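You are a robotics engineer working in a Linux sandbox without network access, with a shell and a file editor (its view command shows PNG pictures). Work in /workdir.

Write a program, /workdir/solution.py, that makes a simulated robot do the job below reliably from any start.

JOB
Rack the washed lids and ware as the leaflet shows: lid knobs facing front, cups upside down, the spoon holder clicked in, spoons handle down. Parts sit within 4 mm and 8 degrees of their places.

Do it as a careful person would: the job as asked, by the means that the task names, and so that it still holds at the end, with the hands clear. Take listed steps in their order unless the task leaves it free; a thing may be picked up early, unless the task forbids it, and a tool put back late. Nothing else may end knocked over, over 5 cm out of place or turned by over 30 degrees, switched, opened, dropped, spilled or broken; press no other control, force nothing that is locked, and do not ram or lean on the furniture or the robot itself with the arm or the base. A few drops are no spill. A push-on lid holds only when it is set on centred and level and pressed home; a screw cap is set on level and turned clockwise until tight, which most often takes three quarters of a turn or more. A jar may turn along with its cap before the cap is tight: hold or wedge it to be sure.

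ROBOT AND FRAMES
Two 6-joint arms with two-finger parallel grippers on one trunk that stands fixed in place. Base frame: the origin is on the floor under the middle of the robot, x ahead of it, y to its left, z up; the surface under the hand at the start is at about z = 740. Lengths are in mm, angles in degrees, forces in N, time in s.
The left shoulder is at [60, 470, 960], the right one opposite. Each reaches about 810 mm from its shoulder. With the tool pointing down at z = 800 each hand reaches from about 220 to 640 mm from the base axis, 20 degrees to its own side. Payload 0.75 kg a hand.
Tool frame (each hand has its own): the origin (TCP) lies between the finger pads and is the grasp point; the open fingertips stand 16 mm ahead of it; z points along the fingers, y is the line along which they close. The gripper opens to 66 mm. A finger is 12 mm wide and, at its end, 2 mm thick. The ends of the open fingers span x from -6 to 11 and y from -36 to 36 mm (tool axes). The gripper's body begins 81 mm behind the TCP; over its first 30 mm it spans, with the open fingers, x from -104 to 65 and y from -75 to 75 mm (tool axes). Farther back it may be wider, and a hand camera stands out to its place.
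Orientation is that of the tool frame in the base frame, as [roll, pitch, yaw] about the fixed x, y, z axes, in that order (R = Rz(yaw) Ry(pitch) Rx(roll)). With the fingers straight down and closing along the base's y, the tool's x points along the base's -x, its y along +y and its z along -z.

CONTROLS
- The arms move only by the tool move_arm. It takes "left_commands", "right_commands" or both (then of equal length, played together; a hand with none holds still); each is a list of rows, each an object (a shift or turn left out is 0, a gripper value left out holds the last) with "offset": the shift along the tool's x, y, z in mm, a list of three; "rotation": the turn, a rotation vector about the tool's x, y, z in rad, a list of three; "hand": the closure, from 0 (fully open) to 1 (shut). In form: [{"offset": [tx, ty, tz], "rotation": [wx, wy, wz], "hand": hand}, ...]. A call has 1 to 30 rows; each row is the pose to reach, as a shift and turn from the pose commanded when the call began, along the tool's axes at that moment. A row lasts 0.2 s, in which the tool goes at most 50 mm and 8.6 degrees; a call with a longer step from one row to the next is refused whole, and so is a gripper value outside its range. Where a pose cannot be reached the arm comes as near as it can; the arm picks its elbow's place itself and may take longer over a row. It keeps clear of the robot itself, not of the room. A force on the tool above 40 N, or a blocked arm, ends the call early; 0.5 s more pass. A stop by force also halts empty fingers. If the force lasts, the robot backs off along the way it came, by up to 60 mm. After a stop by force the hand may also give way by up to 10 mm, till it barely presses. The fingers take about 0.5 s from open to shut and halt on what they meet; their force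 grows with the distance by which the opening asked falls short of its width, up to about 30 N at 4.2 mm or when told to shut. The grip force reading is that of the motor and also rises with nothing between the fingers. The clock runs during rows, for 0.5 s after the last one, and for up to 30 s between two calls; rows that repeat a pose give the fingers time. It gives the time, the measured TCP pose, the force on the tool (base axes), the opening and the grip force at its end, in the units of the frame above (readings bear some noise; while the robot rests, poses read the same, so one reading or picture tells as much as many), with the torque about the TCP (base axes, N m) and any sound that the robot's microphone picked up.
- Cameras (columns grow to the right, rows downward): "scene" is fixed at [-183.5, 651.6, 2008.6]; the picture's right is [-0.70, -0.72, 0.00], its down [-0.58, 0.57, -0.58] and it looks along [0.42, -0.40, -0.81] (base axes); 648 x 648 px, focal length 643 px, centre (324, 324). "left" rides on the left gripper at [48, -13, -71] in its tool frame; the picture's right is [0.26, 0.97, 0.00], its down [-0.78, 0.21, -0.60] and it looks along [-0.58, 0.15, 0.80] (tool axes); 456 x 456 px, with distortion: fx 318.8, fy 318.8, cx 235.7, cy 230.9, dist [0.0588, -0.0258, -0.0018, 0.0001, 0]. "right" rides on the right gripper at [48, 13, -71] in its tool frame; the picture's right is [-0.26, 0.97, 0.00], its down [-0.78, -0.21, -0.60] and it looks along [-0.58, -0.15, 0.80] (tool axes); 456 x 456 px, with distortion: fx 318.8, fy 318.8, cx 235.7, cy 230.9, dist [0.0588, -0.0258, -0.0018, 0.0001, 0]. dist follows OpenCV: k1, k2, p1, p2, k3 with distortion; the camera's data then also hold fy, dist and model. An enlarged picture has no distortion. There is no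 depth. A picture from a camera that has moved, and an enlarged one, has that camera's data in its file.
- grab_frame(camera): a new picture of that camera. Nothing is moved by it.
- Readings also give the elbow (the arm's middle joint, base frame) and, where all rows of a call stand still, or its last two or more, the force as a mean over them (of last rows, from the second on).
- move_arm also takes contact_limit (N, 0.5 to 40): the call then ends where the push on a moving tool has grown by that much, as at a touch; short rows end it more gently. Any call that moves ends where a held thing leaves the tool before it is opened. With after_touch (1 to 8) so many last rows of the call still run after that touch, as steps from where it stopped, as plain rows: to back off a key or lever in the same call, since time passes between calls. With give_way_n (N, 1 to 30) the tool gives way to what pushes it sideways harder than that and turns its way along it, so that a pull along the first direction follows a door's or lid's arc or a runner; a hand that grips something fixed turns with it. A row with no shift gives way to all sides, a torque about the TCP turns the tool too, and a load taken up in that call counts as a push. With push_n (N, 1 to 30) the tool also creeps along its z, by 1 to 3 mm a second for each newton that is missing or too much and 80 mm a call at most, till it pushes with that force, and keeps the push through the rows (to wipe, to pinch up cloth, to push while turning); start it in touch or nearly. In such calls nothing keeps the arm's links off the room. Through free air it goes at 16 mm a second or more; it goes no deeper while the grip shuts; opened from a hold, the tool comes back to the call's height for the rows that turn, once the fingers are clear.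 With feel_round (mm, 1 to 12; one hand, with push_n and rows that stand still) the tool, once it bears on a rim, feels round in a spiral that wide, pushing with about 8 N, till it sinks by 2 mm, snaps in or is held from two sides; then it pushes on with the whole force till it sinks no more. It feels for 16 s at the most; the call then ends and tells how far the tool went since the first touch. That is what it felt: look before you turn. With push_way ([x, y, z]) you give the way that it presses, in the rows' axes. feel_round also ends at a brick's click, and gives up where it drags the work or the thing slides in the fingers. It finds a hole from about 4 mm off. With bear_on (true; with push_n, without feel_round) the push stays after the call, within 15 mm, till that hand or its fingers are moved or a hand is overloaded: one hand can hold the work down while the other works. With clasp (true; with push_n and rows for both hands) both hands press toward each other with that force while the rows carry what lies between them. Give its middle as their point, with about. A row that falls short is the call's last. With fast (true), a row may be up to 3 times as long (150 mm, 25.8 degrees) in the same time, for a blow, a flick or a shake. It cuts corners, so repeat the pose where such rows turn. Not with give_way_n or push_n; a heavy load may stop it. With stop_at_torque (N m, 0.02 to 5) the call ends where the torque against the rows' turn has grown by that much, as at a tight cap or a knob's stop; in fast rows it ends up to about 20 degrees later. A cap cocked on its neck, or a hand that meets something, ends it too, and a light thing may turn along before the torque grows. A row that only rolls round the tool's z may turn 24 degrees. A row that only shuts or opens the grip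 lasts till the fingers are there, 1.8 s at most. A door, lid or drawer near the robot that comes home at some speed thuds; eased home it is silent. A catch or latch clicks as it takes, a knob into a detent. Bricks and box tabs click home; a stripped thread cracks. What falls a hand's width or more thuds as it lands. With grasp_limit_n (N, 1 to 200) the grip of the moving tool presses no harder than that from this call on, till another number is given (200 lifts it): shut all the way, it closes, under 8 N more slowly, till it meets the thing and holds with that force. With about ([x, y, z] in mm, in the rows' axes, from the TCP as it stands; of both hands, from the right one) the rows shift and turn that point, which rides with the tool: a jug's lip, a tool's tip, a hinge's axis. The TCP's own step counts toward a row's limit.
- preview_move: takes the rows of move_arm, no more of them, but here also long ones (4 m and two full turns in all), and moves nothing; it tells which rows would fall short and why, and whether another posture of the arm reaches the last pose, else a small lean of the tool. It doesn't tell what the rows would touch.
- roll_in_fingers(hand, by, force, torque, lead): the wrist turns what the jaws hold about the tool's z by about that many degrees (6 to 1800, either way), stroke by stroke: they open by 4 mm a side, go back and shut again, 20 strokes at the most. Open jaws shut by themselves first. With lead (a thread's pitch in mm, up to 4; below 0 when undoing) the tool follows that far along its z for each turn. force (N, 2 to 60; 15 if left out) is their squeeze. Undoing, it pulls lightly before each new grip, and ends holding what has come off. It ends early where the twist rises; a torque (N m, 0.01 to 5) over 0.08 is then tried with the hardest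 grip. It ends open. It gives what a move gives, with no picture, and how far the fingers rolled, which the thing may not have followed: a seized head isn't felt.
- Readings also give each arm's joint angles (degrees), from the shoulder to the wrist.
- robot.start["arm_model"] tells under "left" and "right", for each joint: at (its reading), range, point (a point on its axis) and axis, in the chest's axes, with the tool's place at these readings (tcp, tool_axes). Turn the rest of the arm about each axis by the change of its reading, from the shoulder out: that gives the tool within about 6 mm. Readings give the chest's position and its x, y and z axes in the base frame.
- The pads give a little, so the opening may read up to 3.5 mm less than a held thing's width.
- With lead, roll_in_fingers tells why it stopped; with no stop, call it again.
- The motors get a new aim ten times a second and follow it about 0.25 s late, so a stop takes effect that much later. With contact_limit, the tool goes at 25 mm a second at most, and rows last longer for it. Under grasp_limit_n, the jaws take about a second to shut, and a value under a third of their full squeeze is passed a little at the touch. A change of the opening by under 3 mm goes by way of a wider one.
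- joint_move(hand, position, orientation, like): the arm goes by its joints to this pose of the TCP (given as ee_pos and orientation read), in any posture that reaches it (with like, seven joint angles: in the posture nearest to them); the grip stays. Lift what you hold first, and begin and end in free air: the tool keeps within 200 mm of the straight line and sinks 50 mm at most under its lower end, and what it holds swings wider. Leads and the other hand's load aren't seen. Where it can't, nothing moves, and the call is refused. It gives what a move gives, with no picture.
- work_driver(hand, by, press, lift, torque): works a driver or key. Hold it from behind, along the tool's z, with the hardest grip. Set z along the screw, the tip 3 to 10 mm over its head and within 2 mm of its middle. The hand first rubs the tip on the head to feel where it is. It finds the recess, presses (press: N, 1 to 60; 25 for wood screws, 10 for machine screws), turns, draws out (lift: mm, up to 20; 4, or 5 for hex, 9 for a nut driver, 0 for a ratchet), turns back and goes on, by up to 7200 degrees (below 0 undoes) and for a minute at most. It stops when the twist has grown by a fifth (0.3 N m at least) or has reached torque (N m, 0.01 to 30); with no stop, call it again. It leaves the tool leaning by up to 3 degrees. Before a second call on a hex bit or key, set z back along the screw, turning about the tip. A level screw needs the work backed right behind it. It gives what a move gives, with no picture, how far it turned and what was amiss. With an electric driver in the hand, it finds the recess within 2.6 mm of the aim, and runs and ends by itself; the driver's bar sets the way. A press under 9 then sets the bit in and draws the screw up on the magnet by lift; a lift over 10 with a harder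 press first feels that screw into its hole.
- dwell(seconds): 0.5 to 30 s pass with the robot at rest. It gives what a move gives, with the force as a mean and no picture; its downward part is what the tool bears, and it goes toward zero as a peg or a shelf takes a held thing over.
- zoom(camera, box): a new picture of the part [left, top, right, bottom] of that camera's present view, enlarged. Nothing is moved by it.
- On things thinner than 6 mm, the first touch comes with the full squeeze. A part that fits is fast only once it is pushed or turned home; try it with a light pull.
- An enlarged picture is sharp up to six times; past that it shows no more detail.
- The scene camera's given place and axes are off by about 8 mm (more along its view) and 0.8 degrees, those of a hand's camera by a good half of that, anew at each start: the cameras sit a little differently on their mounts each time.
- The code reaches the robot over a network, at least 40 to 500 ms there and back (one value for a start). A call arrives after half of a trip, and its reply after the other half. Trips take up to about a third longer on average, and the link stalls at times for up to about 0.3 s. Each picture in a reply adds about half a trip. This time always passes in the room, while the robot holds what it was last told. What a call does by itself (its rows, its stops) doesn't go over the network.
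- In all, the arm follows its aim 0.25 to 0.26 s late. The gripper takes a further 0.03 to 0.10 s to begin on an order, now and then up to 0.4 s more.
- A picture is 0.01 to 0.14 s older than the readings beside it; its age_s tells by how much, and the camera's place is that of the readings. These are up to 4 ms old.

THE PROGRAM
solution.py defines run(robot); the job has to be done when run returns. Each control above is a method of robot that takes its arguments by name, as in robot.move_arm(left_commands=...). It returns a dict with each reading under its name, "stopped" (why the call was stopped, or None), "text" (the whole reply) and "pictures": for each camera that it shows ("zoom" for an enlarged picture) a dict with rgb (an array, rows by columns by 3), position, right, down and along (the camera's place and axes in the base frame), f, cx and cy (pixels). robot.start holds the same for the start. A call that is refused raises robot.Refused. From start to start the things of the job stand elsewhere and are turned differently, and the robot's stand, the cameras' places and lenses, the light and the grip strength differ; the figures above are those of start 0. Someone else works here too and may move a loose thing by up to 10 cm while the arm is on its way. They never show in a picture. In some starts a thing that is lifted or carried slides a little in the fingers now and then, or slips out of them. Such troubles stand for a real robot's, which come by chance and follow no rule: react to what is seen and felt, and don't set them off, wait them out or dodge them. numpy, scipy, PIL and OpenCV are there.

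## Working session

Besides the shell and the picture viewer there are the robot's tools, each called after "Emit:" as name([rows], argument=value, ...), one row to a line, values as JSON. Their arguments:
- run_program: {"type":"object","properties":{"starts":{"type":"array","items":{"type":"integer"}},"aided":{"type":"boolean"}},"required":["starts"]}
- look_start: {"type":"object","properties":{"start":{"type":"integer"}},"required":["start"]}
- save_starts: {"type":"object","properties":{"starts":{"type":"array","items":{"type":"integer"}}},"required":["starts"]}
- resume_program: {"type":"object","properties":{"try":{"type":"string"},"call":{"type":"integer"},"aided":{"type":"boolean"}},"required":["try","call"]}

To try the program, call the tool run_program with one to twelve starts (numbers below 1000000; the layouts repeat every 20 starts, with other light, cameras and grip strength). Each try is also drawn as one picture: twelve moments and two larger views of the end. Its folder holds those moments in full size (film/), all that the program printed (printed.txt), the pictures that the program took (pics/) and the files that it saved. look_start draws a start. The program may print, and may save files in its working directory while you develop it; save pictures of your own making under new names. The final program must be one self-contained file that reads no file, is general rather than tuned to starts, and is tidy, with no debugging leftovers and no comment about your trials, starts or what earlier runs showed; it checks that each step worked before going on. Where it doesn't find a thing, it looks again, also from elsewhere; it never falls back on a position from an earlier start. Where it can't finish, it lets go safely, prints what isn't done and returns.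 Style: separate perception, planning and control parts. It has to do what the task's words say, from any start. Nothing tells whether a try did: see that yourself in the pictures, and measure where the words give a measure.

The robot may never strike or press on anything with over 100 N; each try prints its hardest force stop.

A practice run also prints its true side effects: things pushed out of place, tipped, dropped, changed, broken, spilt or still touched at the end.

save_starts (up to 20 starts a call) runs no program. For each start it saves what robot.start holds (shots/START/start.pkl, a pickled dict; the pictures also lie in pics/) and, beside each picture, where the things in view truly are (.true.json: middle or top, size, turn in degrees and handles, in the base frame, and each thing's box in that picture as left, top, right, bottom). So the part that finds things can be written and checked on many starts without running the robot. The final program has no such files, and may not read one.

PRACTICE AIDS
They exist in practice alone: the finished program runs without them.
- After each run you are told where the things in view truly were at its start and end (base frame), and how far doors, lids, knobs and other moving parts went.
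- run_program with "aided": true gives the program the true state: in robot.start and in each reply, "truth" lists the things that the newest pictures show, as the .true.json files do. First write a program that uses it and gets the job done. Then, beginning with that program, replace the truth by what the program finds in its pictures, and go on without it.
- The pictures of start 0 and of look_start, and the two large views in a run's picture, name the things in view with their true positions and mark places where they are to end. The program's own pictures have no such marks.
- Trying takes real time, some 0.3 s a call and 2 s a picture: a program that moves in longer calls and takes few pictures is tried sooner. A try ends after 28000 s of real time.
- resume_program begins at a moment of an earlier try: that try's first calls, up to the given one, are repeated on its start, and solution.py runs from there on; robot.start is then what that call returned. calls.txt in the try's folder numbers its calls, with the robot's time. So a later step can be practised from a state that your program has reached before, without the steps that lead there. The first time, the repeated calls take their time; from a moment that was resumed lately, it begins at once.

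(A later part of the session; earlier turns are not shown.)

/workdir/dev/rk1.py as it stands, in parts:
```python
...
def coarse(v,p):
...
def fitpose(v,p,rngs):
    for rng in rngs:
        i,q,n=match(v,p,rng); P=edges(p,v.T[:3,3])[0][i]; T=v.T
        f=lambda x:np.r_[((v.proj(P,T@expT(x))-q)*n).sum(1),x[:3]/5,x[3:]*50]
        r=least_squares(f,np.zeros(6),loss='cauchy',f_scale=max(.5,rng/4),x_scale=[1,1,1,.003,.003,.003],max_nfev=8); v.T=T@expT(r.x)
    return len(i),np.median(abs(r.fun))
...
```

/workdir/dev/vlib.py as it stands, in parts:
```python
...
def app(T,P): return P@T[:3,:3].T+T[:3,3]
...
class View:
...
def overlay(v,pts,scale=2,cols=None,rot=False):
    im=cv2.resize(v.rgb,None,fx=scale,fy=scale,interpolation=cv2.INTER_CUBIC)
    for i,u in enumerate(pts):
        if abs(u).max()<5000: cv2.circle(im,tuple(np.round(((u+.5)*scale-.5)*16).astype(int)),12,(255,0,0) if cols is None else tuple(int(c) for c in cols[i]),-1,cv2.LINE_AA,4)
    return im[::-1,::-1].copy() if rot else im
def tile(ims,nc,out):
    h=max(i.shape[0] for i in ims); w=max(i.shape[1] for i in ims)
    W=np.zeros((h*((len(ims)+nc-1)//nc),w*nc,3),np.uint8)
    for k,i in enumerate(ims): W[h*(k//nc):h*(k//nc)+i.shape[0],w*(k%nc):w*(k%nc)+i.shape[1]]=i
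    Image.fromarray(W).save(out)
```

View /tmp/a.png

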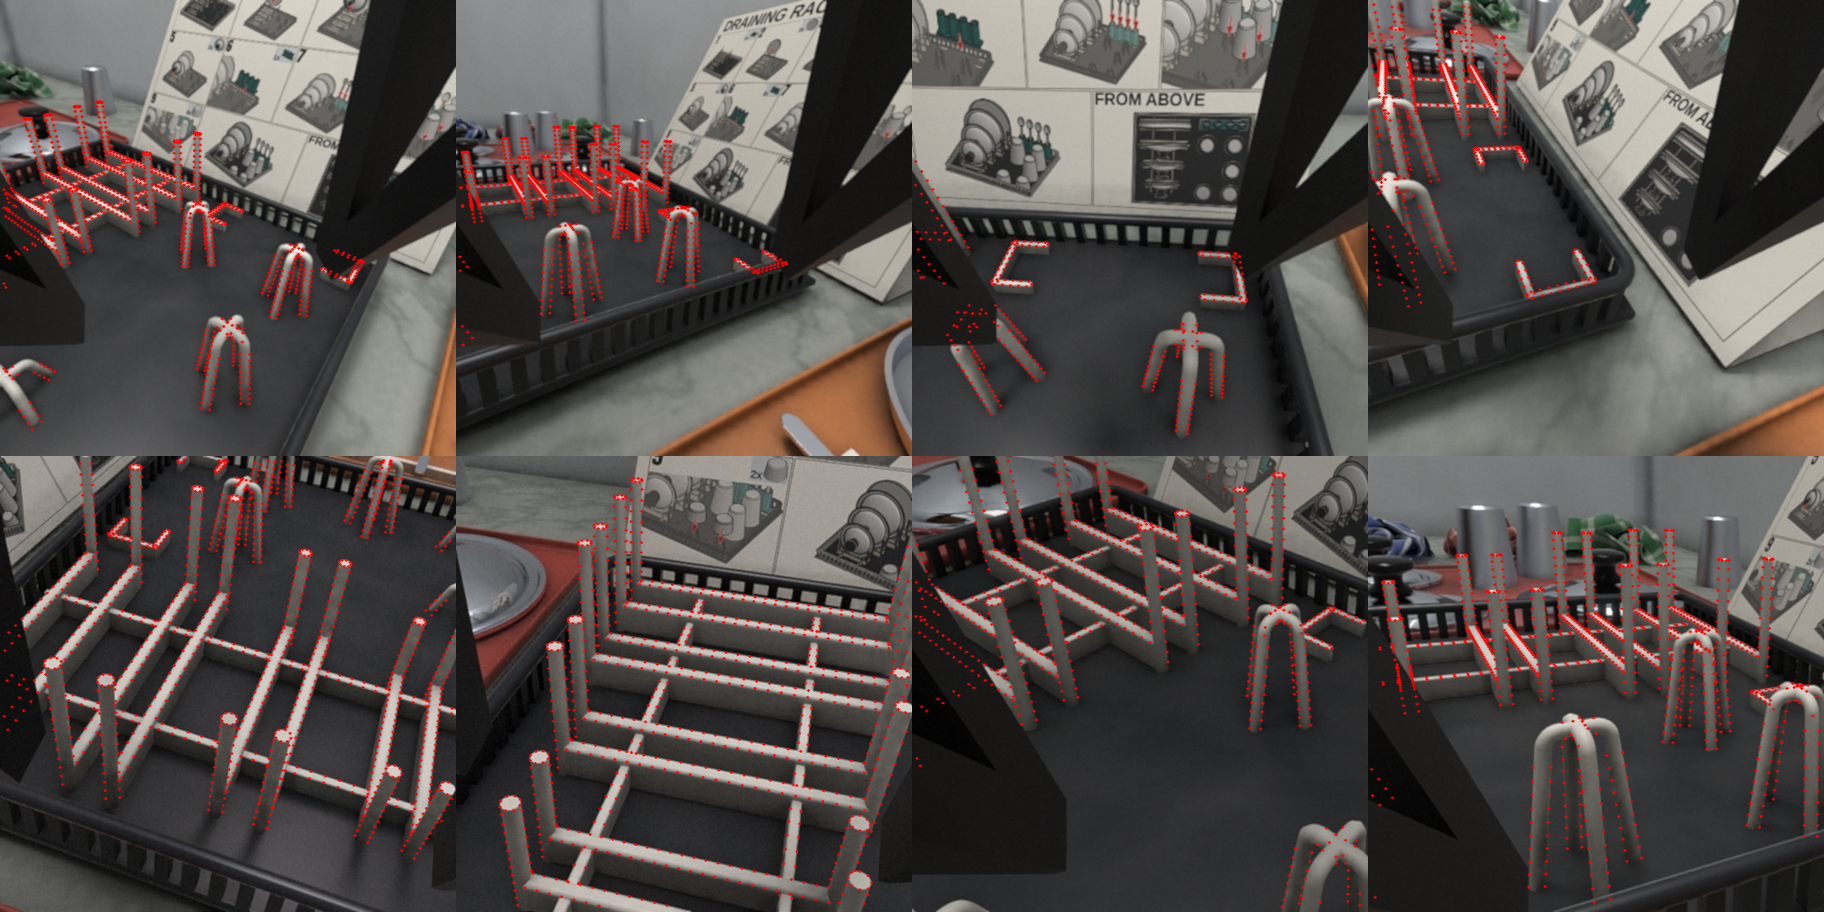

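```bash
cd /workdir; cat > dev/kin.py <<'E'
import numpy as np, math, time, pickle
from scipy.spatial.transform import Rotation as Rot
def HT(R=None,p=(0,0,0)):
    T=np.eye(4); T[:3,3]=p
    if R is not None: T[:3,:3]=R
    return T
def Rx(a): c,s=math.cos(math.radians(a)),math.sin(math.radians(a)); return np.array([[1,0,0],[0,c,-s],[0,s,c]])
def Ry(a): c,s=math.cos(math.radians(a)),math.sin(math.radians(a)); return np.array([[c,0,s],[0,1,0],[-s,0,c]])
def Rz(a): c,s=math.cos(math.radians(a)),math.sin(math.radians(a)); return np.array([[c,-s,0],[s,c,0],[0,0,1]])
def expT(x): return HT(Rot.from_rotvec(x[3:]).as_matrix(),x[:3])
def logT(T): return np.r_[T[:3,3],Rot.from_matrix(T[:3,:3]).as_rotvec()]
inv=np.linalg.inv
DOWN=np.diag([-1.,1,-1]); TOOL=np.array([[0,0,1.],[0,1,0],[-1,0,0]])
LO=np.array([-175,-104,2,-175,-105,-175.]); HI=np.array([175,70,178,175,126,175.])
SG={'left':-1,'right':1}; OFF=59.55
def shoulder(side): return np.array([60,-470.*SG[side],960])
def frames(side,a):
    F=[HT(Rz(a[0]),shoulder(side))]
    for R,p in((Ry(a[1]),(0,0,0)),(Ry(a[2]-90),(OFF,0,300)),(Rx(a[3]),(200,0,0)),(Ry(a[4]),(100,0,0)),(Rx(a[5]),(70,0,0)),(TOOL,(130,0,0))): F.append(F[-1]@HT(R,p))
    return F
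def fk(side,a): return frames(side,a)[-1]
def iks(side,T):
    w=T[:3,3]-200*T[:3,2]-shoulder(side); r=math.hypot(w[0],w[1]); d=math.hypot(r,w[2]); U=math.hypot(OFF,300)
    if not 30<d<U+300-.01: return []
    a0=math.degrees(math.atan2(w[1],w[0])); b=math.degrees(math.atan2(OFF,300))
    a1=90-math.degrees(math.atan2(w[2],r)+math.acos((U*U+d*d-9e4)/(2*U*d)))-b
    a2=180-math.degrees(math.acos((U*U+9e4-d*d)/(600*U)))+b
    M=(Rz(a0)@Ry(a1+a2-90)).T@T[:3,:3]@TOOL.T; out=[]
    for s in(1,-1):
        out.append(np.array([a0,a1,a2,*np.degrees([math.atan2(s*M[1,0],-s*M[2,0]),s*math.acos(np.clip(M[0,0],-1,1)),math.atan2(s*M[0,1],s*M[0,2])])]))
    return out
def ik(side,T,near,margin=0):
    S=[a for a in iks(side,T) if (a>LO+margin).all() and (a<HI-margin).all()]
    return min(S,key=lambda a:abs(a-near).sum()) if S else None
def joints(r,side):
    q=r[side+'_joint angles']; s=SG[side]; return np.array([s*q[0],q[1],q[3],s*q[4],q[5],s*q[6]])
def pose(r,side): return HT(Rot.from_euler('xyz',r[side+'_orientation'],degrees=True).as_matrix(),r[side+'_ee_pos'])
E
cat > dev/base1.py <<'E'
LOG=[]; MOV=[]
class Arm:
    def __init__(s,robot,side):
        s.robot=robot; s.side=side; s.last=robot.start; s.cmd=pose(s.last,side); s.a=ik(side,s.cmd,joints(s.last,side)); s.prev=s.a
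    def run(s,Ts,hand=None,**kw):
        for k in range(0,len(Ts),30):
            rows=[]
            for T in Ts[k:k+30]:
                x=logT(inv(s.cmd)@T); rows.append(dict(offset=x[:3].tolist(),rotation=x[3:].tolist()))
                if hand is not None: rows[-1]['hand']=hand
            r=s.robot.move_arm(**{s.side+'_commands':rows},**kw); s.cmd=T; s.last=r
            if r['stopped'] or 'out of reach' in r['text']: print('!!',r['text']); s.cmd=pose(r,s.side); break
        s.prev=s.a; s.a=ik(s.side,s.cmd,joints(r,s.side))
        MOV.append(dict(side=s.side,cmd=s.cmd,a=s.a,r={k:v for k,v in r.items() if k not in('pictures','truth')}))
        return r
    def goj(s,a,hand=None,**kw):
        n=1
        while True:
            Ts=[fk(s.side,s.a+(a-s.a)*i/n) for i in range(n+1)]; D=np.array([logT(inv(A)@B) for A,B in zip(Ts,Ts[1:])])
            if np.linalg.norm(D[:,:3],axis=1).max()<40 and np.linalg.norm(D[:,3:],axis=1).max()<.13: break
            n+=1
        return s.run(Ts[1:]+Ts[-1:],hand,**kw)
    def go(s,T,hand=None,**kw):
        a=ik(s.side,T,s.a,1); assert a is not None,T
        return s.goj(a,hand,**kw)
    def lookT(s,target,dist,az,el):
        c=np.array([48,13*SG[s.side],-71.]); al=np.array([-.55,-.15*SG[s.side],.82]); al/=np.linalg.norm(al)
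        R=Rz(az)@Ry(-(54-el))@DOWN
        return HT(R,np.array(target)-R@(c+al*dist))
def snap(robot,arm,tag,box=None):
    cam=arm if isinstance(arm,str) else arm.side
    r=robot.grab_frame(camera=cam) if box is None else robot.zoom(camera=cam,box=box)
    pic=list(r['pictures'].values())[0]
    LOG.append(dict(tag=tag,cam=cam,pic=pic,state=None if isinstance(arm,str) else {k:v for k,v in arm.last.items() if k not in('pictures','truth')},truth=r.get('truth'),nmov=len(MOV)))
    return pic
def proj(pic,P):
    d=np.array(P,float)-pic['position']; z=d@pic['along']
    return np.array([pic['cx']+pic['f']*(d@pic['right'])/z,pic['cy']+pic['f']*(d@pic['down'])/z])
def zoom_at(robot,arm,tag,pic,P,half):
    u=proj(pic,P); n=pic['rgb'].shape[0]
    u=np.clip(u,half,n-half)
    return snap(robot,arm,tag,[int(u[0]-half),int(u[1]-half),int(u[0]+half),int(u[1]+half)])
def dump(): pickle.dump(LOG,open('log.pkl','wb')); pickle.dump(MOV,open('mov.pkl','wb'))
BODY=np.array([[x,y,z] for x in(-104,65) for y in(-75,75) for z in(-81,-130)]+[[0,36,16],[0,-36,16]])
def safe(side,a,rack,zmin=850):
    T=fk(side,a); P=BODY@T[:3,:3].T+T[:3,3]
    return P[:,2].min()>zmin and (P[:,0]<rack[0]+130+(P[:,2]-740)*.25).all()
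def safepath(side,a,b,rack,zmin=850): return all(safe(side,a+(b-a)*t,rack,zmin) for t in np.linspace(0,1,15))
E
cat dev/kin.py dev/base1.py > solution.py; cat >> solution.py <<'E'
def run(robot):
    th={t['name']:t for t in robot.start['truth']}; rack=np.array(th['draining rack']['centre'])
    A={s:Arm(robot,s) for s in('left','right')}; park={s:np.array([-35.*SG[s],-35,110,0,95,0]) for s in A}
    for s in A: A[s].goj(park[s])
    sc=robot.start['pictures']['scene']; d=np.linalg.norm(sc['position']-rack)
    snap(robot,'scene','scene')
    zoom_at(robot,'scene','scene_rack',sc,rack,int(sc['f']*250/d))
    zoom_at(robot,'scene','scene_leaf',sc,rack+[200,0,110],int(sc['f']*260/d))
    zoom_at(robot,'scene','scene_l',sc,rack+[100,400,0],int(sc['f']*300/d))
    zoom_at(robot,'scene','scene_r',sc,rack+[30,-450,0],int(sc['f']*300/d))
    rng=np.random.default_rng(int(rack[0]))
    for s,arm in A.items():
        n=0
        while n<22:
            T=arm.lookT(rack+[rng.uniform(-40,40),rng.uniform(-60,100),-10],rng.uniform(230,520),SG[s]*rng.uniform(-25,100),rng.uniform(15,80))
            T=T@HT(Rz(rng.normal()*20)); a=ik(s,T,arm.a,4)
            if a is None or a[4]<20 or not safepath(s,arm.a,a,rack,860): continue
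            arm.goj(a); snap(robot,arm,'cal'); n+=1
            if n%6==0:
                for k in range(2):
                    b=a+rng.normal(size=6)*1.0
                    if (b>LO+1).all() and (b<HI-1).all() and b[2]>14: arm.goj(b); snap(robot,arm,'cal')
        up=ik(s,HT(DOWN,[300,-SG[s]*200,1050]),arm.a); arm.goj(up)
        arm.goj(park[s])
    dump()
E
cd dev; python3 -c "
from kin import *
L=pickle.load(open('/workdir/runs/004_start0/log.pkl','rb'))
np.set_printoptions(precision=2,suppress=True,linewidth=200)
for i in (7,11,29,39,45):
    r=L[i]['state'];s=L[i]['cam'];a=joints(r,s); print(logT(inv(pose(r,s))@fk(s,a))*[1,1,1,57,57,57], ik(s,pose(r,s),a)-a)
"
```

```text
[-0.23 -0.64 -0.14 -0.02  0.01 -0.04] [ 0.07  0.21 -0.38 -0.03  0.18  0.1 ]
[ 0.53 -0.05  0.4  -0.05  0.09 -0.01] [ 0.04 -0.08  0.04  0.09 -0.05 -0.04]
[ 0.16  0.17  0.5   0.05  0.08 -0.05] [-0.06 -0.05 -0.02 -0.08  0.15  0.1 ]
[-0.21 -0.06  0.23  0.03 -0.02  0.07] [ 0.02 -0.04  0.01  0.05  0.02 -0.08]
[ 0.27 -0.12  0.15 -0.02  0.11  0.02] [-0.01 -0.05  0.05  0.13 -0.06 -0.11]
```

Emit:
run_program(starts=[0,2,15], aided=true)

```text
start 0: the program ran to its end; ended at 173 s after 123 calls; force stops 0; side effects: none; picture: runs/005_start0/film.png
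truly, at the start (base frame, mm): draining rack middle [464.0, 62.0, 786.0], turned -89.0 degrees; side plate middle [603.0, -280.0, 752.0], turned -91.0 degrees; large pot lid middle [578.0, 380.0, 771.0], turned -89.0 degrees; medium pot lid middle [390.0, 367.0, 770.0], turned -89.0 degrees; small pot lid middle [377.0, 534.0, 769.0], turned -89.0 degrees; tea tumbler middle [751.0, 474.0, 782.0], turned -30.0 degrees; tea tumbler middle [551.0, 563.0, 786.0], turned -89.0 degrees; tea tumbler middle [482.0, 506.0, 786.0], turned -89.0 degrees; chutney bowl middle [434.0, -424.0, 761.0], turned -33.0 degrees; chutney bowl middle [442.0, -543.0, 757.0], turned 129.0 degrees; dessert spoon middle [367.0, -262.0, 754.0], turned -91.0 degrees; dessert spoon middle [410.0, -263.0, 754.0], turned -91.0 degrees; dessert spoon middle [453.0, -264.0, 754.0], turned -91.0 degrees; dessert spoon middle [496.0, -265.0, 754.0], turned -91.0 degrees; spoon holder middle [603.0, -446.0, 777.0], turned -1.0 degrees; orange tray middle [515.0, -344.0, 747.0], turned -91.0 degrees
truly, at the end (base frame, mm): draining rack middle [464.0, 62.0, 786.0], turned -89.0 degrees; side plate middle [603.0, -280.0, 752.0], turned -91.0 degrees; large pot lid middle [578.0, 380.0, 771.0], turned -89.0 degrees; medium pot lid middle [390.0, 367.0, 770.0], turned -89.0 degrees; small pot lid middle [377.0, 534.0, 769.0], turned -89.0 degrees; tea tumbler middle [751.0, 474.0, 782.0], turned -30.0 degrees; tea tumbler middle [551.0, 563.0, 786.0], turned -89.0 degrees; chutney bowl middle [434.0, -424.0, 761.0], turned -33.0 degrees; chutney bowl middle [442.0, -543.0, 757.0], turned 129.0 degrees; dessert spoon middle [367.0, -262.0, 754.0], turned -91.0 degrees; dessert spoon middle [410.0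, -263.0, 754.0], turned -91.0 degrees; dessert spoon middle [453.0, -264.0, 754.0], turned -91.0 degrees; dessert spoon middle [496.0, -265.0, 754.0], turned -91.0 degrees; spoon holder middle [603.0, -446.0, 777.0], turned -1.0 degrees; blue glass cloth middle [381.0, 727.0, 760.0], its own corners [[422.0, 665.0, 753.0], [351.0, 703.0, 741.0], [343.0, 768.0, 741.0], [437.0, 740.0, 757.0]], 21% lying open

start 2: the program ran to its end; ended at 150 s after 123 calls; force stops 0; side effects: none; picture: runs/005_start2/film.png
truly, at the start (base frame, mm): draining rack middle [521.0, 45.0, 786.0], turned -92.0 degrees; side plate middle [649.0, -283.0, 752.0], turned -90.0 degrees; large pot lid middle [671.0, 377.0, 771.0], turned -91.0 degrees; medium pot lid middle [483.0, 371.0, 770.0], turned -91.0 degrees; small pot lid middle [476.0, 539.0, 769.0], turned -91.0 degrees; tea tumbler middle [721.0, 514.0, 786.0], turned -91.0 degrees; tea tumbler middle [651.0, 561.0, 786.0], turned -91.0 degrees; tea tumbler middle [580.0, 507.0, 786.0], turned -91.0 degrees; chutney bowl middle [456.0, -442.0, 761.0], turned 72.0 degrees; chutney bowl middle [327.0, -239.0, 757.0], turned 151.0 degrees; dessert spoon middle [413.0, -270.0, 754.0], turned -90.0 degrees; dessert spoon middle [456.0, -270.0, 754.0], turned -90.0 degrees; dessert spoon middle [499.0, -270.0, 754.0], turned -90.0 degrees; dessert spoon middle [542.0, -270.0, 754.0], turned -90.0 degrees; spoon holder middle [653.0, -449.0, 777.0], turned 0.0 degrees; orange tray middle [563.0, -349.0, 747.0], turned -90.0 degrees
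truly, at the end (base frame, mm): draining rack middle [521.0, 45.0, 786.0], turned -92.0 degrees; side plate middle [649.0, -283.0, 752.0], turned -90.0 degrees; large pot lid middle [671.0, 377.0, 771.0], turned -91.0 degrees; medium pot lid middle [483.0, 371.0, 770.0], turned -91.0 degrees; small pot lid middle [476.0, 539.0, 769.0], turned -91.0 degrees; tea tumbler middle [721.0, 514.0, 786.0], turned -91.0 degrees; tea tumbler middle [651.0, 561.0, 786.0], turned -91.0 degrees; tea tumbler middle [580.0, 507.0, 786.0], turned -91.0 degrees; chutney bowl middle [456.0, -442.0, 761.0], turned 72.0 degrees; chutney bowl middle [327.0, -239.0, 757.0], turned 151.0 degrees; dessert spoon middle [413.0, -270.0, 754.0], turned -90.0 degrees; dessert spoon middle [456.0, -270.0, 754.0], turned -90.0 degrees; dessert spoon middle [499.0, -270.0, 754.0], turned -90.0 degrees; dessert spoon middle [542.0, -270.0, 754.0], turned -90.0 degrees; spoon holder middle [653.0, -449.0, 777.0], turned 0.0 degrees; blue glass cloth middle [431.0, 727.0, 760.0], its own corners [[472.0, 665.0, 753.0], [401.0, 703.0, 741.0], [393.0, 768.0, 741.0], [487.0, 740.0, 757.0]], 21% lying open

start 15: the program ran to its end; ended at 156 s after 123 calls; force stops 0; side effects: none; picture: runs/005_start15/film.png
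truly, at the start (base frame, mm): draining rack middle [509.0, -199.0, 786.0], turned -87.0 degrees; side plate middle [657.0, -549.0, 752.0], turned -95.0 degrees; large pot lid middle [638.0, 117.0, 771.0], turned -90.0 degrees; medium pot lid middle [450.0, 107.0, 770.0], turned -90.0 degrees; small pot lid middle [440.0, 275.0, 769.0], turned -90.0 degrees; tea tumbler middle [696.0, 271.0, 786.0], turned -7.0 degrees; tea tumbler middle [659.0, 384.0, 782.0], turned -87.0 degrees; tea tumbler middle [545.0, 245.0, 786.0], turned -90.0 degrees; chutney bowl middle [463.0, -728.0, 761.0], turned 147.0 degrees; chutney bowl middle [340.0, -627.0, 757.0], turned -15.0 degrees; dessert spoon middle [423.0, -513.0, 754.0], turned -95.0 degrees; dessert spoon middle [466.0, -517.0, 754.0], turned -95.0 degrees; dessert spoon middle [509.0, -521.0, 754.0], turned -95.0 degrees; dessert spoon middle [552.0, -525.0, 754.0], turned -95.0 degrees; spoon holder middle [645.0, -714.0, 777.0], turned -5.0 degrees; red tray middle [550.0, 185.0, 745.0], turned -90.0 degrees
truly, at the end (base frame, mm): draining rack middle [509.0, -199.0, 786.0], turned -87.0 degrees; side plate middle [657.0, -549.0, 752.0], turned -95.0 degrees; large pot lid middle [638.0, 117.0, 771.0], turned -90.0 degrees; medium pot lid middle [450.0, 107.0, 770.0], turned -90.0 degrees; small pot lid middle [440.0, 275.0, 769.0], turned -90.0 degrees; tea tumbler middle [696.0, 271.0, 786.0], turned -7.0 degrees; tea tumbler middle [659.0, 384.0, 782.0], turned -87.0 degrees; tea tumbler middle [545.0, 245.0, 786.0], turned -90.0 degrees; chutney bowl middle [463.0, -728.0, 761.0], turned 147.0 degrees; chutney bowl middle [340.0, -627.0, 757.0], turned -15.0 degrees; dessert spoon middle [423.0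, -513.0, 754.0], turned -95.0 degrees; dessert spoon middle [466.0, -517.0, 754.0], turned -95.0 degrees; dessert spoon middle [509.0, -521.0, 754.0], turned -95.0 degrees; dessert spoon middle [552.0, -525.0, 754.0], turned -95.0 degrees; spoon holder middle [645.0, -714.0, 777.0], turned -5.0 degrees; blue glass cloth middle [431.0, 477.0, 760.0], its own corners [[472.0, 415.0, 753.0], [401.0, 453.0, 741.0], [393.0, 518.0, 741.0], [487.0, 490.0, 757.0]], 21% lying open
```

```bash
cd /workdir/dev; cat > rk3.py <<'E'
from rk1 import *
import kin
V0,p=pickle.load(open('rk2.pkl','rb')); p['hf']=10
D={}
for st in(0,2,15):
    L=pickle.load(open(f'/workdir/runs/005_start{st}/log.pkl','rb'))
    t=[t for t in L[0]['truth'] if t['name']=='draining rack'][0]; Tr=HT(Rz(t['yaw']+90),[*t['centre'][:2],740]); out=[]
    for i,l in enumerate(L):
        if l['tag'] not in('cal','scene_rack'): continue
        v=View(l['pic']); v.T=inv(Tr)@v.T0; v.idx=i; v.cam=l['cam']; v.state=l['state']; v.nmov=l['nmov']
        if v.cam=='scene': f=v.f; v.f0=f
        try:
            if v.cam=='scene':
                import rk1
                small=dict(l['pic']); k=4; small['rgb']=cv2.resize(v.rgb,None,fx=1/k*2,fy=1/k*2,interpolation=cv2.INTER_AREA); small.update(f=v.f/2,cx=small['cx']/2,cy=small['cy']/2)
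                w=View(small); w.T=v.T; coarse(w,p); v.T=w.T
            else: coarse(v,p)
            v.q=fitpose(v,p,[7,5,4,3,2,2])
        except Exception as e: print('fail',i,e); continue
        out.append(v)
    print(st,[(v.idx,v.q[0],round(float(v.q[1]),2)) for v in out if v.q[1]>.33 or v.cam=='scene'])
    D[st]=(Tr,out)
pickle.dump((D,p),open('rk3.pkl','wb'))
ims=[]
for st in D:
    v=D[st][1][0]; a=np.array([[150,190,0],[150,-190,0],[-150,-190,0],[-150,190,0.]]); t=np.linspace(0,1,30)[:,None]
    P=np.vstack([a[i]+(a[i-1]-a[i])*t for i in range(4)]); ims.append(overlay(v,v.proj(np.vstack([P+[0,0,5],P*[.98,.984,1]+[0,0,36]])),1))
tile(ims,3,'/tmp/a.png')
E
time python3 rk3.py
```

```text
0 [(1, 1307, 0.19), (5, 853, 0.44), (16, 781, 0.43), (37, 860, 0.35), (38, 792, 0.33), (42, 872, 0.52), (44, 1024, 0.38), (59, 846, 0.48), (60, 826, 0.38)]
2 [(1, 1261, 0.14), (41, 993, 0.34)]
15 [(1, 985, 0.2), (9, 1065, 0.35), (15, 854, 0.38), (25, 1028, 0.34), (38, 1000, 0.38), (39, 1000, 0.34), (40, 1011, 0.35), (41, 953, 0.39), (50, 861, 0.4)]
real	0m47.854s
user	0m40.970s
sys	0m7.039s
```

View /tmp/a.png

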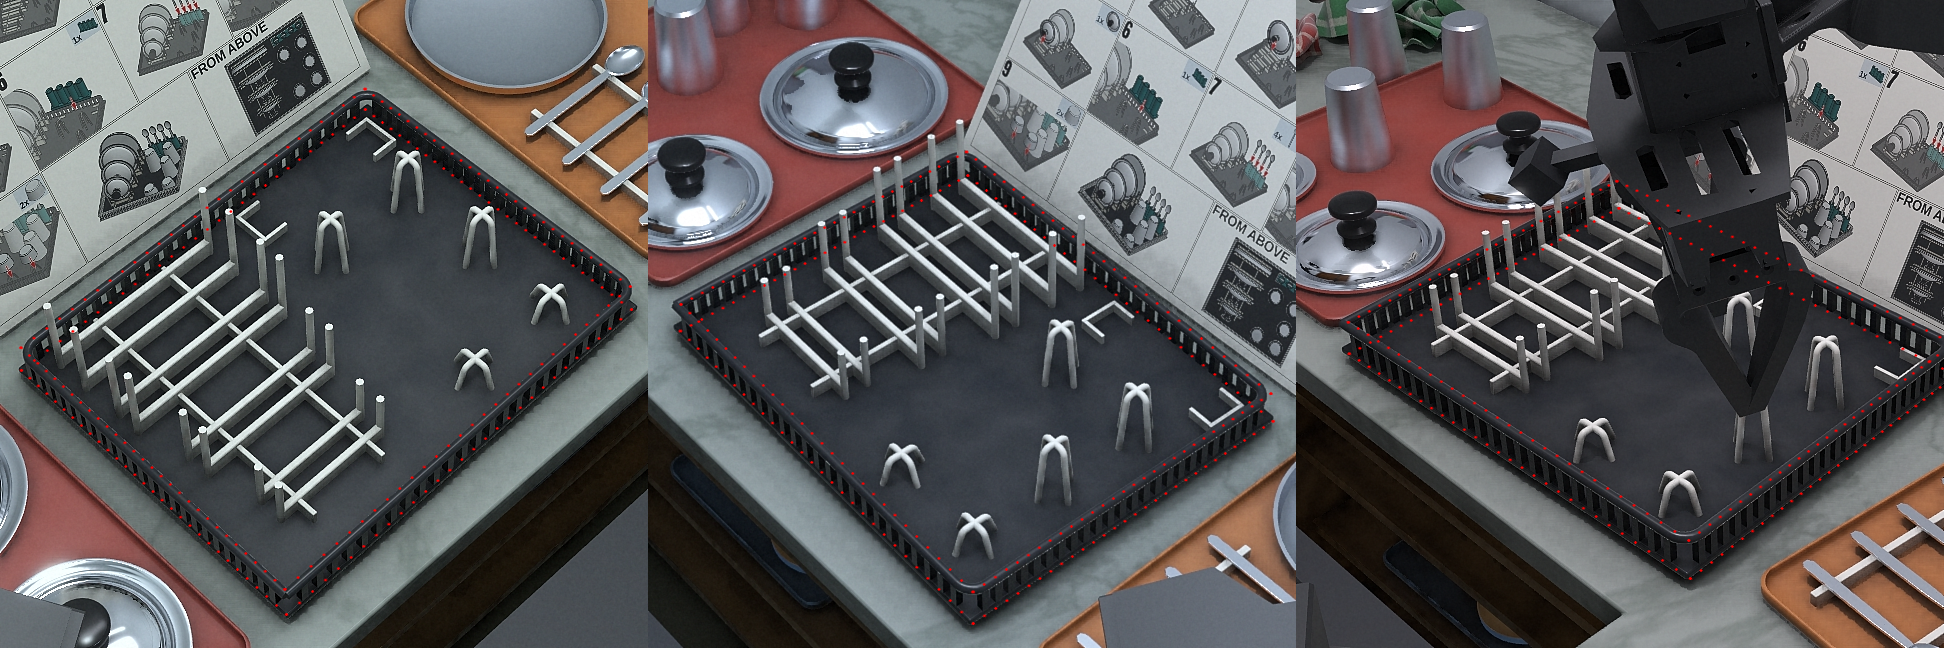

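```bash
cd /workdir/dev; cat > k1.py <<'E'
from rk1 import *
from kin import *
D,p=pickle.load(open('rk3.pkl','rb'))
X0={}
for s in('left','right'):
    Xs=[inv(pose(v.state,s))@v.T0 for st in D for v in D[st][1] if v.cam==s]
    m=Xs[0]@expT(np.mean([logT(inv(Xs[0])@x) for x in Xs],0)); X0[s]=m
    print(s,np.round(m,4).tolist(),np.std([logT(inv(m)@x) for x in Xs],0)*[1,1,1,57,57,57])
MASS=[(1,.79,(20,0,260)),(2,.32,(105,0,0)),(3,.41,(51,0,0)),(4,.115,(47,0,10)),(5,.42,(60,0,20)),(5,.17,(80,0,0))]
def torques(s,a):
    F=frames(s,a); ax=[F[i][:3,k] for i,k in enumerate((2,1,1,0,1,0))]; t=np.zeros(6)
    for j,m,c in MASS:
        P=app(F[j],np.array(c,float))
        for i in range(j+1): t[i]+=np.cross((P-F[i][:3,3])/1000,[0,0,-9.81*m])@ax[i]
    return t
def jac(s,a):
    T=fk(s,a); return np.array([logT(inv(T)@fk(s,a+np.eye(6)[i]*.01))/.01 for i in range(6)]).T
if __name__=='__main__':
  rows=[]
  for st in D:
    MOV=pickle.load(open(f'/workdir/runs/005_start{st}/mov.pkl','rb'))
    for v in D[st][1]:
        if v.cam=='scene' or v.q[1]>.45: continue
        s=v.cam; a=ik(s,v.T0@inv(X0[s]),joints(v.state,s)); m=MOV[v.nmov-1]
        prev=[x for x in MOV[:v.nmov-1] if x['side']==s][-1]
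        rows.append(dict(st=st,s=s,a=a,T=v.T,tau=torques(s,a),cmd=m['a'],d=m['a']-prev['a'],Tr=D[st][0],ft=v.state[s+'_ft_force']))
  pickle.dump((rows,X0),open('k1.pkl','wb'))
  for r in rows[:28]:
    at=ik(r['s'],r['Tr']@expT([-3,0,0,0,0,0])@r['T']@inv(X0[r['s']]),r['a'],-5)
    print(r['a'].round(0),'err',None if at is None else at-r['a'],'tau',r['tau'][1:5],'lag',r['a']-r['cmd'],np.sign(r['d']).astype(int))
E
python3 k1.py
```

```text
left [[0.2556, -0.7761, -0.5766, 48.3411], [0.9668, 0.2051, 0.1525, -12.5496], [-0.0001, -0.5964, 0.8027, -70.9854], [0.0, 0.0, 0.0, 1.0]] [0.46 0.37 0.47 0.07 0.06 0.06]
right [[-0.2564, -0.7755, -0.577, 48.0379], [0.9666, -0.2059, -0.1527, 12.914], [-0.0004, -0.5969, 0.8023, -70.6096], [0.0, 0.0, 0.0, 1.0]] [0.28 0.3  0.32 0.06 0.05 0.06]
[-102.   32.   76.   35.   85.  -88.] err [ 0.21  0.26 -1.37 -1.33  3.39  1.58] tau [ 7.32  3.14 -0.52 -0.19] lag [-0.32 -0.28  0.65  0.63  0.39 -0.2 ] [-1  1 -1  1 -1 -1]
[-52.  30.  69.   0.  88. -43.] err [ 0.9   0.24 -1.25 -1.4   3.4   1.56] tau [ 7.3   3.35 -0.06 -0.03] lag [ 0.11  1.23  0.52  0.32 -0.43 -0.1 ] [ 1 -1 -1 -1  1  1]
[-32.  -9. 111.  -4.  70.  13.] err [ 1.13  0.18 -1.17 -1.31  3.79  1.72] tau [3.53 3.54 0.07 0.2 ] lag [-0.01  0.48 -0.25 -0.32  0.41  0.11] [ 1 -1  1 -1 -1  1]
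[-10.  16. 105. -27.  58. 135.] err [ 0.72 -0.07 -0.71 -0.49  3.32  0.79] tau [ 5.6   2.97  0.34 -0.07] lag [ 0.35 -0.35  0.53 -0.8   0.39  0.75] [ 1  1 -1 -1 -1  1]
[-57. -23. 150.  17.  27. -23.] err [ 0.89 -0.88 -0.4  -2.68  3.71  3.05] tau [ 1.67  3.21 -0.1   0.42] lag [ 0.25  0.09 -0.12  0.17 -0.12 -0.11] [-1 -1  1  1 -1 -1]
[  5.   7. 103. -23.  73.  71.] err [ 0.88  0.65 -1.86 -0.63  4.04  0.91] tau [ 4.99  3.25  0.36 -0.02] lag [ 0.2   0.53 -0.07 -0.76 -0.13  0.51] [ 1  1 -1 -1  1  1]
[  5.   8. 103. -24.  73.  71.] err [ 0.89  0.55 -1.73 -0.65  3.96  0.9 ] tau [ 5.05  3.21  0.37 -0.04] lag [ 0.16  0.16 -0.17 -0.61 -0.15  0.42] [-1  1  1 -1 -1  1]
[  5.   7. 103. -24.  73.  71.] err [ 0.91  0.69 -1.83 -0.66  4.01  0.97] tau [ 5.    3.24  0.36 -0.03] lag [ 0.16  1.39  0.2  -0.98  0.2   0.5 ] [-1 -1 -1  1 -1 -1]
[-33.  18.  55.   3. 108. 100.] err [ 0.56  0.62 -2.1  -0.81  4.03  1.29] tau [ 6.16  3.24  0.04 -0.02] lag [ 0.24 -0.66  1.09 -0.64 -0.8  -0.04] [-1  1 -1  1  1  1]
[-34.  -4. 124. -16.  43.  42.] err [ 0.97 -0.08 -0.87 -1.12  3.85  1.39] tau [3.87 3.3  0.17 0.3 ] lag [ 0.19  0.53  0.02 -0.57  0.15  0.72] [-1 -1  1 -1 -1 -1]
[-56.  49.  29.  -4. 103. -60.] err [ 0.78  1.47 -3.7  -1.4   4.55  1.18] tau [ 8.74  3.38 -0.02  0.04] lag [-0.14  0.65 -1.66  0.15  0.8   0.  ] [-1  1 -1  1  1 -1]
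[-79.  35.  79.  29.  68. -92.] err [ 0.59 -0.39 -0.44 -1.59  2.71  1.68] tau [ 7.51  3.15 -0.41 -0.06] lag [-0.16  1.32 -0.34  0.19  0.31  0.06] [-1 -1  1  1 -1 -1]
[-41.   1. 104.  -0.  72.  51.] err [ 0.64  0.09 -1.1  -1.11  3.82  1.26] tau [4.52 3.37 0.06 0.09] lag [-0.2   0.6  -0.04  0.04 -0.5  -0.42] [ 1 -1  1 -1  1  1]
[-39.   0.  88.  -2.  89.  54.] err [ 0.66  0.54 -1.8  -1.09  4.13  1.19] tau [4.53 3.51 0.1  0.1 ] lag [-0.2   0.4   0.81 -0.09 -0.37 -0.3 ] [ 1 -1 -1 -1  1  1]
[-39.   0.  88.  -2.  90.  55.] err [ 0.61  0.55 -1.83 -1.06  4.14  1.14] tau [4.53 3.51 0.09 0.1 ] lag [ 0.07 -0.64  0.55 -0.41 -0.22 -0.08] [-1  1 -1  1  1  1]
[-38.   0.  88.  -2.  91.  55.] err [ 0.62  0.52 -1.79 -1.05  4.1   1.16] tau [4.52 3.49 0.09 0.08] lag [-0.32  0.03  0.25 -0.11 -0.2  -0.18] [ 1 -1  1 -1  1  1]
[ 12.  -5. 137. -46.  54. 129.] err [ 1.06 -0.29 -0.98  0.29  3.68  0.16] tau [ 3.03  2.57  0.41 -0.24] lag [ 0.07  1.   -0.2  -0.81  0.58  0.82] [ 1 -1  1 -1 -1  1]
[-48.  34.  65.  -7.  91. -33.] err [ 0.82  0.41 -1.38 -1.29  3.43  1.35] tau [ 7.61  3.32  0.06 -0.06] lag [-0.33 -0.53  0.65 -0.07 -0.54  0.11] [-1  1 -1  1  1 -1]
[-71.  -0.  86.   6.  91. -67.] err [ 0.92 -0.18 -1.07 -1.48  3.47  1.65] tau [ 4.44  3.49 -0.16  0.09] lag [ 0.11  0.81 -0.3   0.04 -0.18  0.13] [-1 -1  1  1 -1 -1]
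[-25.  -0.  96.  -1.  83.  58.] err [ 0.8   0.44 -1.51 -1.01  3.85  1.41] tau [4.44 3.47 0.08 0.07] lag [ 0.05 -0.78  0.24 -0.33 -0.2  -0.14] [ 1  1  1 -1 -1  1]
[-20. -19. 117. -14.  73.  72.] err [ 0.86  0.17 -1.29 -0.91  4.02  1.13] tau [2.43 3.57 0.27 0.17] lag [-0.12  0.53  0.02 -0.28 -0.19 -0.01] [ 1 -1  1 -1 -1  1]
[-57. -18. 127.   9.  52.  17.] err [ 0.64 -0.33 -0.86 -1.57  3.86  1.67] tau [ 2.61  3.58 -0.07  0.35] lag [-0.04 -0.26  0.05  0.3  -0.49 -0.15] [-1  1  1  1 -1 -1]
[-58. -18. 128.   7.  52.  17.] err [ 0.68 -0.28 -0.87 -1.58  3.85  1.67] tau [ 2.58  3.56 -0.05  0.34] lag [-0.01  0.15  0.07  0.59 -0.72 -0.56] [-1 -1  1 -1  1  1]
[-57. -18. 127.   9.  53.  17.] err [ 0.64 -0.3  -0.85 -1.61  3.8   1.64] tau [ 2.58  3.58 -0.06  0.34] lag [-0.11  0.24  0.99 -0.1  -0.52 -0.  ] [ 1 -1 -1  1  1  1]
[-18. -16. 137. -32.  42.  70.] err [ 1.05 -0.25 -0.9  -0.32  4.02  0.61] tau [2.54 3.28 0.3  0.19] lag [-0.12 -0.43  0.06 -0.8  -0.22  0.59] [ 1  1  1 -1 -1  1]
[-38.  13. 102.  -7.  57.  65.] err [ 0.6   0.1  -1.01 -1.01  3.67  1.12] tau [5.66 3.25 0.14 0.16] lag [ 0.3  -0.63  0.57 -0.53 -0.25  0.57] [-1  1 -1  1  1 -1]
[-43.  32.  70.   3.  85.  29.] err [ 0.7   0.5  -1.48 -1.2   3.62  1.42] tau [ 7.49  3.31 -0.01 -0.03] lag [ 0.03 -0.39  0.31 -0.16 -0.25  0.26] [-1  1 -1  1  1 -1]
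[-44.  11.  87.  -0.  83.  30.] err [ 0.78  0.38 -1.45 -1.25  3.82  1.41] tau [5.59 3.46 0.05 0.08] lag [ 0.09  1.31 -0.69 -0.13  0.24 -0.17] [-1 -1  1 -1 -1  1]
```

```bash
cd /workdir/dev; cat > k2.py <<'E'
from k1 import *
import sys
rows,X0=pickle.load(open('k1.pkl','rb')); sts=sorted({r['st'] for r in rows})
def mk(mode):
    names={}; 
    def add(n,k,sig): names[n]=(sum(v[1] for v in names.values()),k,np.broadcast_to(sig,(k,)))
    add('scale',1,.05); add('off',3,10)
    if 'c' in mode: add('c',6,[1e-6,1,1,3,3,3])
    if 'b' in mode: add('b',6,[1e-6,1e-6,1e-6,1,1,1])
    if 'h' in mode: add('h',6,1)
    if 'l' in mode: add('l',6,1)
    for st in sts:
        add(f'rack{st}',3,[.3,.3,.3])
        for s in('left','right'):
            add(f'o{st}{s}',6,3); add(f'x{st}{s}',6,[5,5,5,.5,.5,.5])
            if 'C' in mode: add(f'c{st}{s}',6,[1e-6,.2,.2,1,1,1])
            if 'S' in mode: add(f'S{st}{s}',6,[3,3,3,.3,.3,1e-4])
            if 'G' in mode: add(f'G{st}{s}',6,.01)
    return names
def resid(x,names,mode):
    g=lambda n:x[names[n][0]:names[n][0]+names[n][1]] if n in names else np.zeros(6); out=[]
    for r in rows:
        st,s=r['st'],r['s']; k=g(f'rack{st}'); T=r['T'].copy(); T[:3,3]=T[:3,3]*(1+g('scale'))+g('off')
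        T=r['Tr']@HT(Rz(k[2]),[k[0],k[1],0])@T
        a=r['a']+g(f'o{st}{s}')+(g('c')+g(f'c{st}{s}'))*r['tau']+g('b')*np.tanh(r['tau']/.03)+g('h')*np.sign(r['d'])+g('l')*(r['a']-r['cmd'])+g(f'G{st}{s}')*r['a']
        B=HT(None,shoulder(s)); B=B@expT(g(f'S{st}{s}')*[1,1,1,.01745,.01745,.01745])@inv(B)
        C=B@fk(s,a)@expT(g(f'x{st}{s}')*[1,1,1,.01745,.01745,.01745])@X0[s]
        e=T@inv(X0[s]); C=C@inv(X0[s])
        out.append(np.r_[e[:3,3]-C[:3,3],np.degrees(Rot.from_matrix(e[:3,:3]@C[:3,:3].T).as_rotvec())])
    return np.array(out)
for mode in sys.argv[1:]:
    names=mk(mode); sig=np.concatenate([v[2] for v in names.values()]); W=np.array([.5]*3+[.1]*3)
    f=lambda y:np.r_[(resid(y*sig,names,mode)/W).ravel(),y]
    y=np.zeros(len(sig))
    for it in range(3):
        r=f(y)
        if it<2: J=np.array([(f(y+np.eye(len(y))[i]*1e-3)-r)/1e-3 for i in range(len(y))]).T
        y=y-np.linalg.lstsq(J,r,rcond=None)[0]
    x=y*sig; R=resid(x,names,mode); print('==',mode,R.std(0),abs(R).max(0))
    for n,(i,k,_) in names.items():
        if mode==sys.argv[-1] or not n[-1] in 't025': print(n,x[i:i+k]*(100 if n=='scale' else 1),end='; ' if n[0]!='x' else '\n')
    print()
E
export OMP_NUM_THREADS=1; time python3 k2.py - cbh c
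```

```text
left [[0.2556, -0.7761, -0.5766, 48.3411], [0.9668, 0.2051, 0.1525, -12.5496], [-0.0001, -0.5964, 0.8027, -70.9854], [0.0, 0.0, 0.0, 1.0]] [0.46 0.37 0.47 0.07 0.06 0.06]
right [[-0.2564, -0.7755, -0.577, 48.0379], [0.9666, -0.2059, -0.1527, 12.914], [-0.0004, -0.5969, 0.8023, -70.6096], [0.0, 0.0, 0.0, 1.0]] [0.28 0.3  0.32 0.06 0.05 0.06]
== - [0.6  0.63 1.11 0.17 0.16 0.07] [ 4.19  3.09 10.3   1.87  1.8   0.32]
scale [-1.23]; off [ 2.9  -1.98  1.27]; 
== cbh [0.59 0.64 1.1  0.15 0.16 0.07] [ 4.    2.98 10.13  1.7   1.74  0.34]
scale [-1.23]; off [ 3.1  -1.95 -0.14]; c [ 0.   -0.01 -0.03  0.37  0.01  0.98]; b [ 0.    0.   -0.    0.01  0.06  0.02]; h [ 0.   -0.   -0.01 -0.01 -0.02 -0.01]; 
== c [0.58 0.64 1.11 0.16 0.16 0.07] [ 4.13  3.1  10.08  1.74  1.78  0.31]
scale [-1.26]; off [ 3.09 -1.95 -0.28]; c [-0.   -0.01  0.    0.41  0.22  1.35]; rack0 [-4.12  2.42  0.24]; o0left [ 0.78  0.43 -0.53 -1.06  2.56  1.11]; x0left [-3.25  0.83  0.07  0.31  0.17  0.03]
o0right [ 0.08  0.01  0.17 -0.09  0.28  0.49]; x0right [-8.25 -6.11  6.66 -0.07 -0.05  0.01]
rack2 [ 1.73 -2.58 -0.65]; o2left [-2.3   0.19 -0.34  3.67 -1.94 -0.8 ]; x2left [-1.27 -3.34  5.22  0.37 -0.6  -0.02]
o2right [-1.28  0.19 -0.14  1.65  1.7  -0.78]; x2right [ 1.73 -3.08 -3.29 -0.23 -0.22 -0.02]
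rack15 [ 2.35  0.1  -0.48]; o15left [-0.51  0.21 -0.16  0.83 -1.47 -5.8 ]; x15left [-1.97  3.88  5.91  0.23 -0.1  -0.16]
o15right [ 0.34 -0.01  0.18 -1.3  -1.09 -3.11]; x15right [-3.26  2.62  4.48  0.55 -0.37 -0.09]

real	0m11.010s
user	0m10.831s
sys	0m0.176s
```

```bash
cd /workdir/dev; python3 - <<'E'
s=open('k2.py').read()
s=s.replace("for it in range(3):","for it in range(7):").replace("y=y-np.linalg.lstsq(J,r,rcond=None)[0]","e=np.linalg.norm(r[:6*len(rows)].reshape(-1,6),axis=1); w=np.r_[np.repeat(1/np.sqrt(1+(e/2)**2),6),np.ones(len(y))]\n        y=y-np.linalg.lstsq(J*w[:,None],r*w,rcond=None)[0]")
s=s.replace("print('==',mode,R.std(0),abs(R).max(0))","e=np.linalg.norm(R/W,axis=1); print('==',mode,R[e<5].std(0),np.median(e),(e>=5).sum(),len(e))").replace("add(f'rack{st}',3,[.3,.3,.3])","add(f'rack{st}',3,[.3,.3,.3] if 'r' not in mode else [10,10,1])")
open('k2.py','w').write(s)
E
export OMP_NUM_THREADS=1; time python3 k2.py - r rc rcbhl rC rG rS | tail -n +3
```

```text
== - [0.51 0.56 0.67 0.07 0.06 0.07] 2.0166962661558765 23 166
scale [-1.27]; off [ 3.16 -2.43  0.99]; 
== r [0.29 0.29 0.45 0.07 0.06 0.05] 1.3028951428908002 2 166
scale [-1.27]; off [ 2.39 -2.17  0.94]; 
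== rc [0.28 0.31 0.45 0.06 0.05 0.05] 1.1802220649966935 2 166
scale [-1.26]; off [ 2.34 -2.16  0.15]; c [-0.    0.   -0.03  0.29  0.17  0.59]; 
== rcbhl [0.28 0.3  0.45 0.06 0.05 0.05] 1.1677480750243052 2 166
scale [-1.25]; off [ 2.31 -2.16  0.19]; c [-0.   -0.   -0.04  0.22  0.14  0.24]; b [-0.    0.   -0.    0.    0.02  0.02]; h [ 0.    0.   -0.01 -0.01 -0.   -0.01]; l [-0.03  0.   -0.01 -0.06 -0.   -0.03]; 
== rC [0.28 0.3  0.45 0.06 0.05 0.05] 1.133054788491822 2 166
scale [-1.27]; off [ 2.27 -2.18  0.05]; 
== rG [0.27 0.27 0.46 0.06 0.05 0.04] 1.1213355579812307 2 166
scale [-1.21]; off [ 2.43 -2.39  0.07]; 
== rS [0.2  0.24 0.21 0.05 0.04 0.04] 0.8575638398564331 3 166
scale [-1.3]; off [ 2.46 -1.75  0.73]; rack0 [-5.9   2.91  0.19]; o0left [ 0.62 -0.14 -0.1  -1.02  2.5   1.03]; x0left [-2.36  0.47 -0.96  0.24  0.19  0.03]
S0left [ 0.58 -0.33  0.22  0.06  0.22  0.  ]; o0right [ 0.3  -0.32  0.33 -0.2   0.28  0.72]; x0right [-7.99 -5.34  6.29  0.13  0.01  0.02]
S0right [-0.05  0.07  0.43  0.05  0.27  0.  ]; rack2 [ 3.9  -4.66 -0.85]; o2left [-2.25  0.28 -1.25  3.68 -1.53 -0.52]; x2left [-2.59 -2.62  3.9   0.46 -0.58 -0.01]
S2left [-1.19  0.43 -1.53  0.28  0.29 -0.  ]; o2right [-1.4  -0.2  -0.01  1.49  1.71 -0.72]; x2right [ 2.28 -2.73 -3.36 -0.07 -0.13 -0.02]
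S2right [ 0.85  0.    0.13  0.12  0.28 -0.  ]; rack15 [ 4.4  -0.07 -0.51]; o15left [-0.37 -0.08 -0.25  0.91 -1.4  -5.6 ]; x15left [-1.88  4.88  5.6   0.17 -0.04 -0.16]
S15left [-0.43 -1.05  0.62  0.09  0.31 -0.  ]; o15right [ 0.21 -0.2   0.02 -1.38 -1.   -3.19]; x15right [-3.37  2.1   3.91  0.59 -0.35 -0.09]
S15right [ 0.03  1.03  0.06 -0.01  0.25  0.  ]; 
real	0m28.965s
user	0m28.801s
sys	0m0.152s
```

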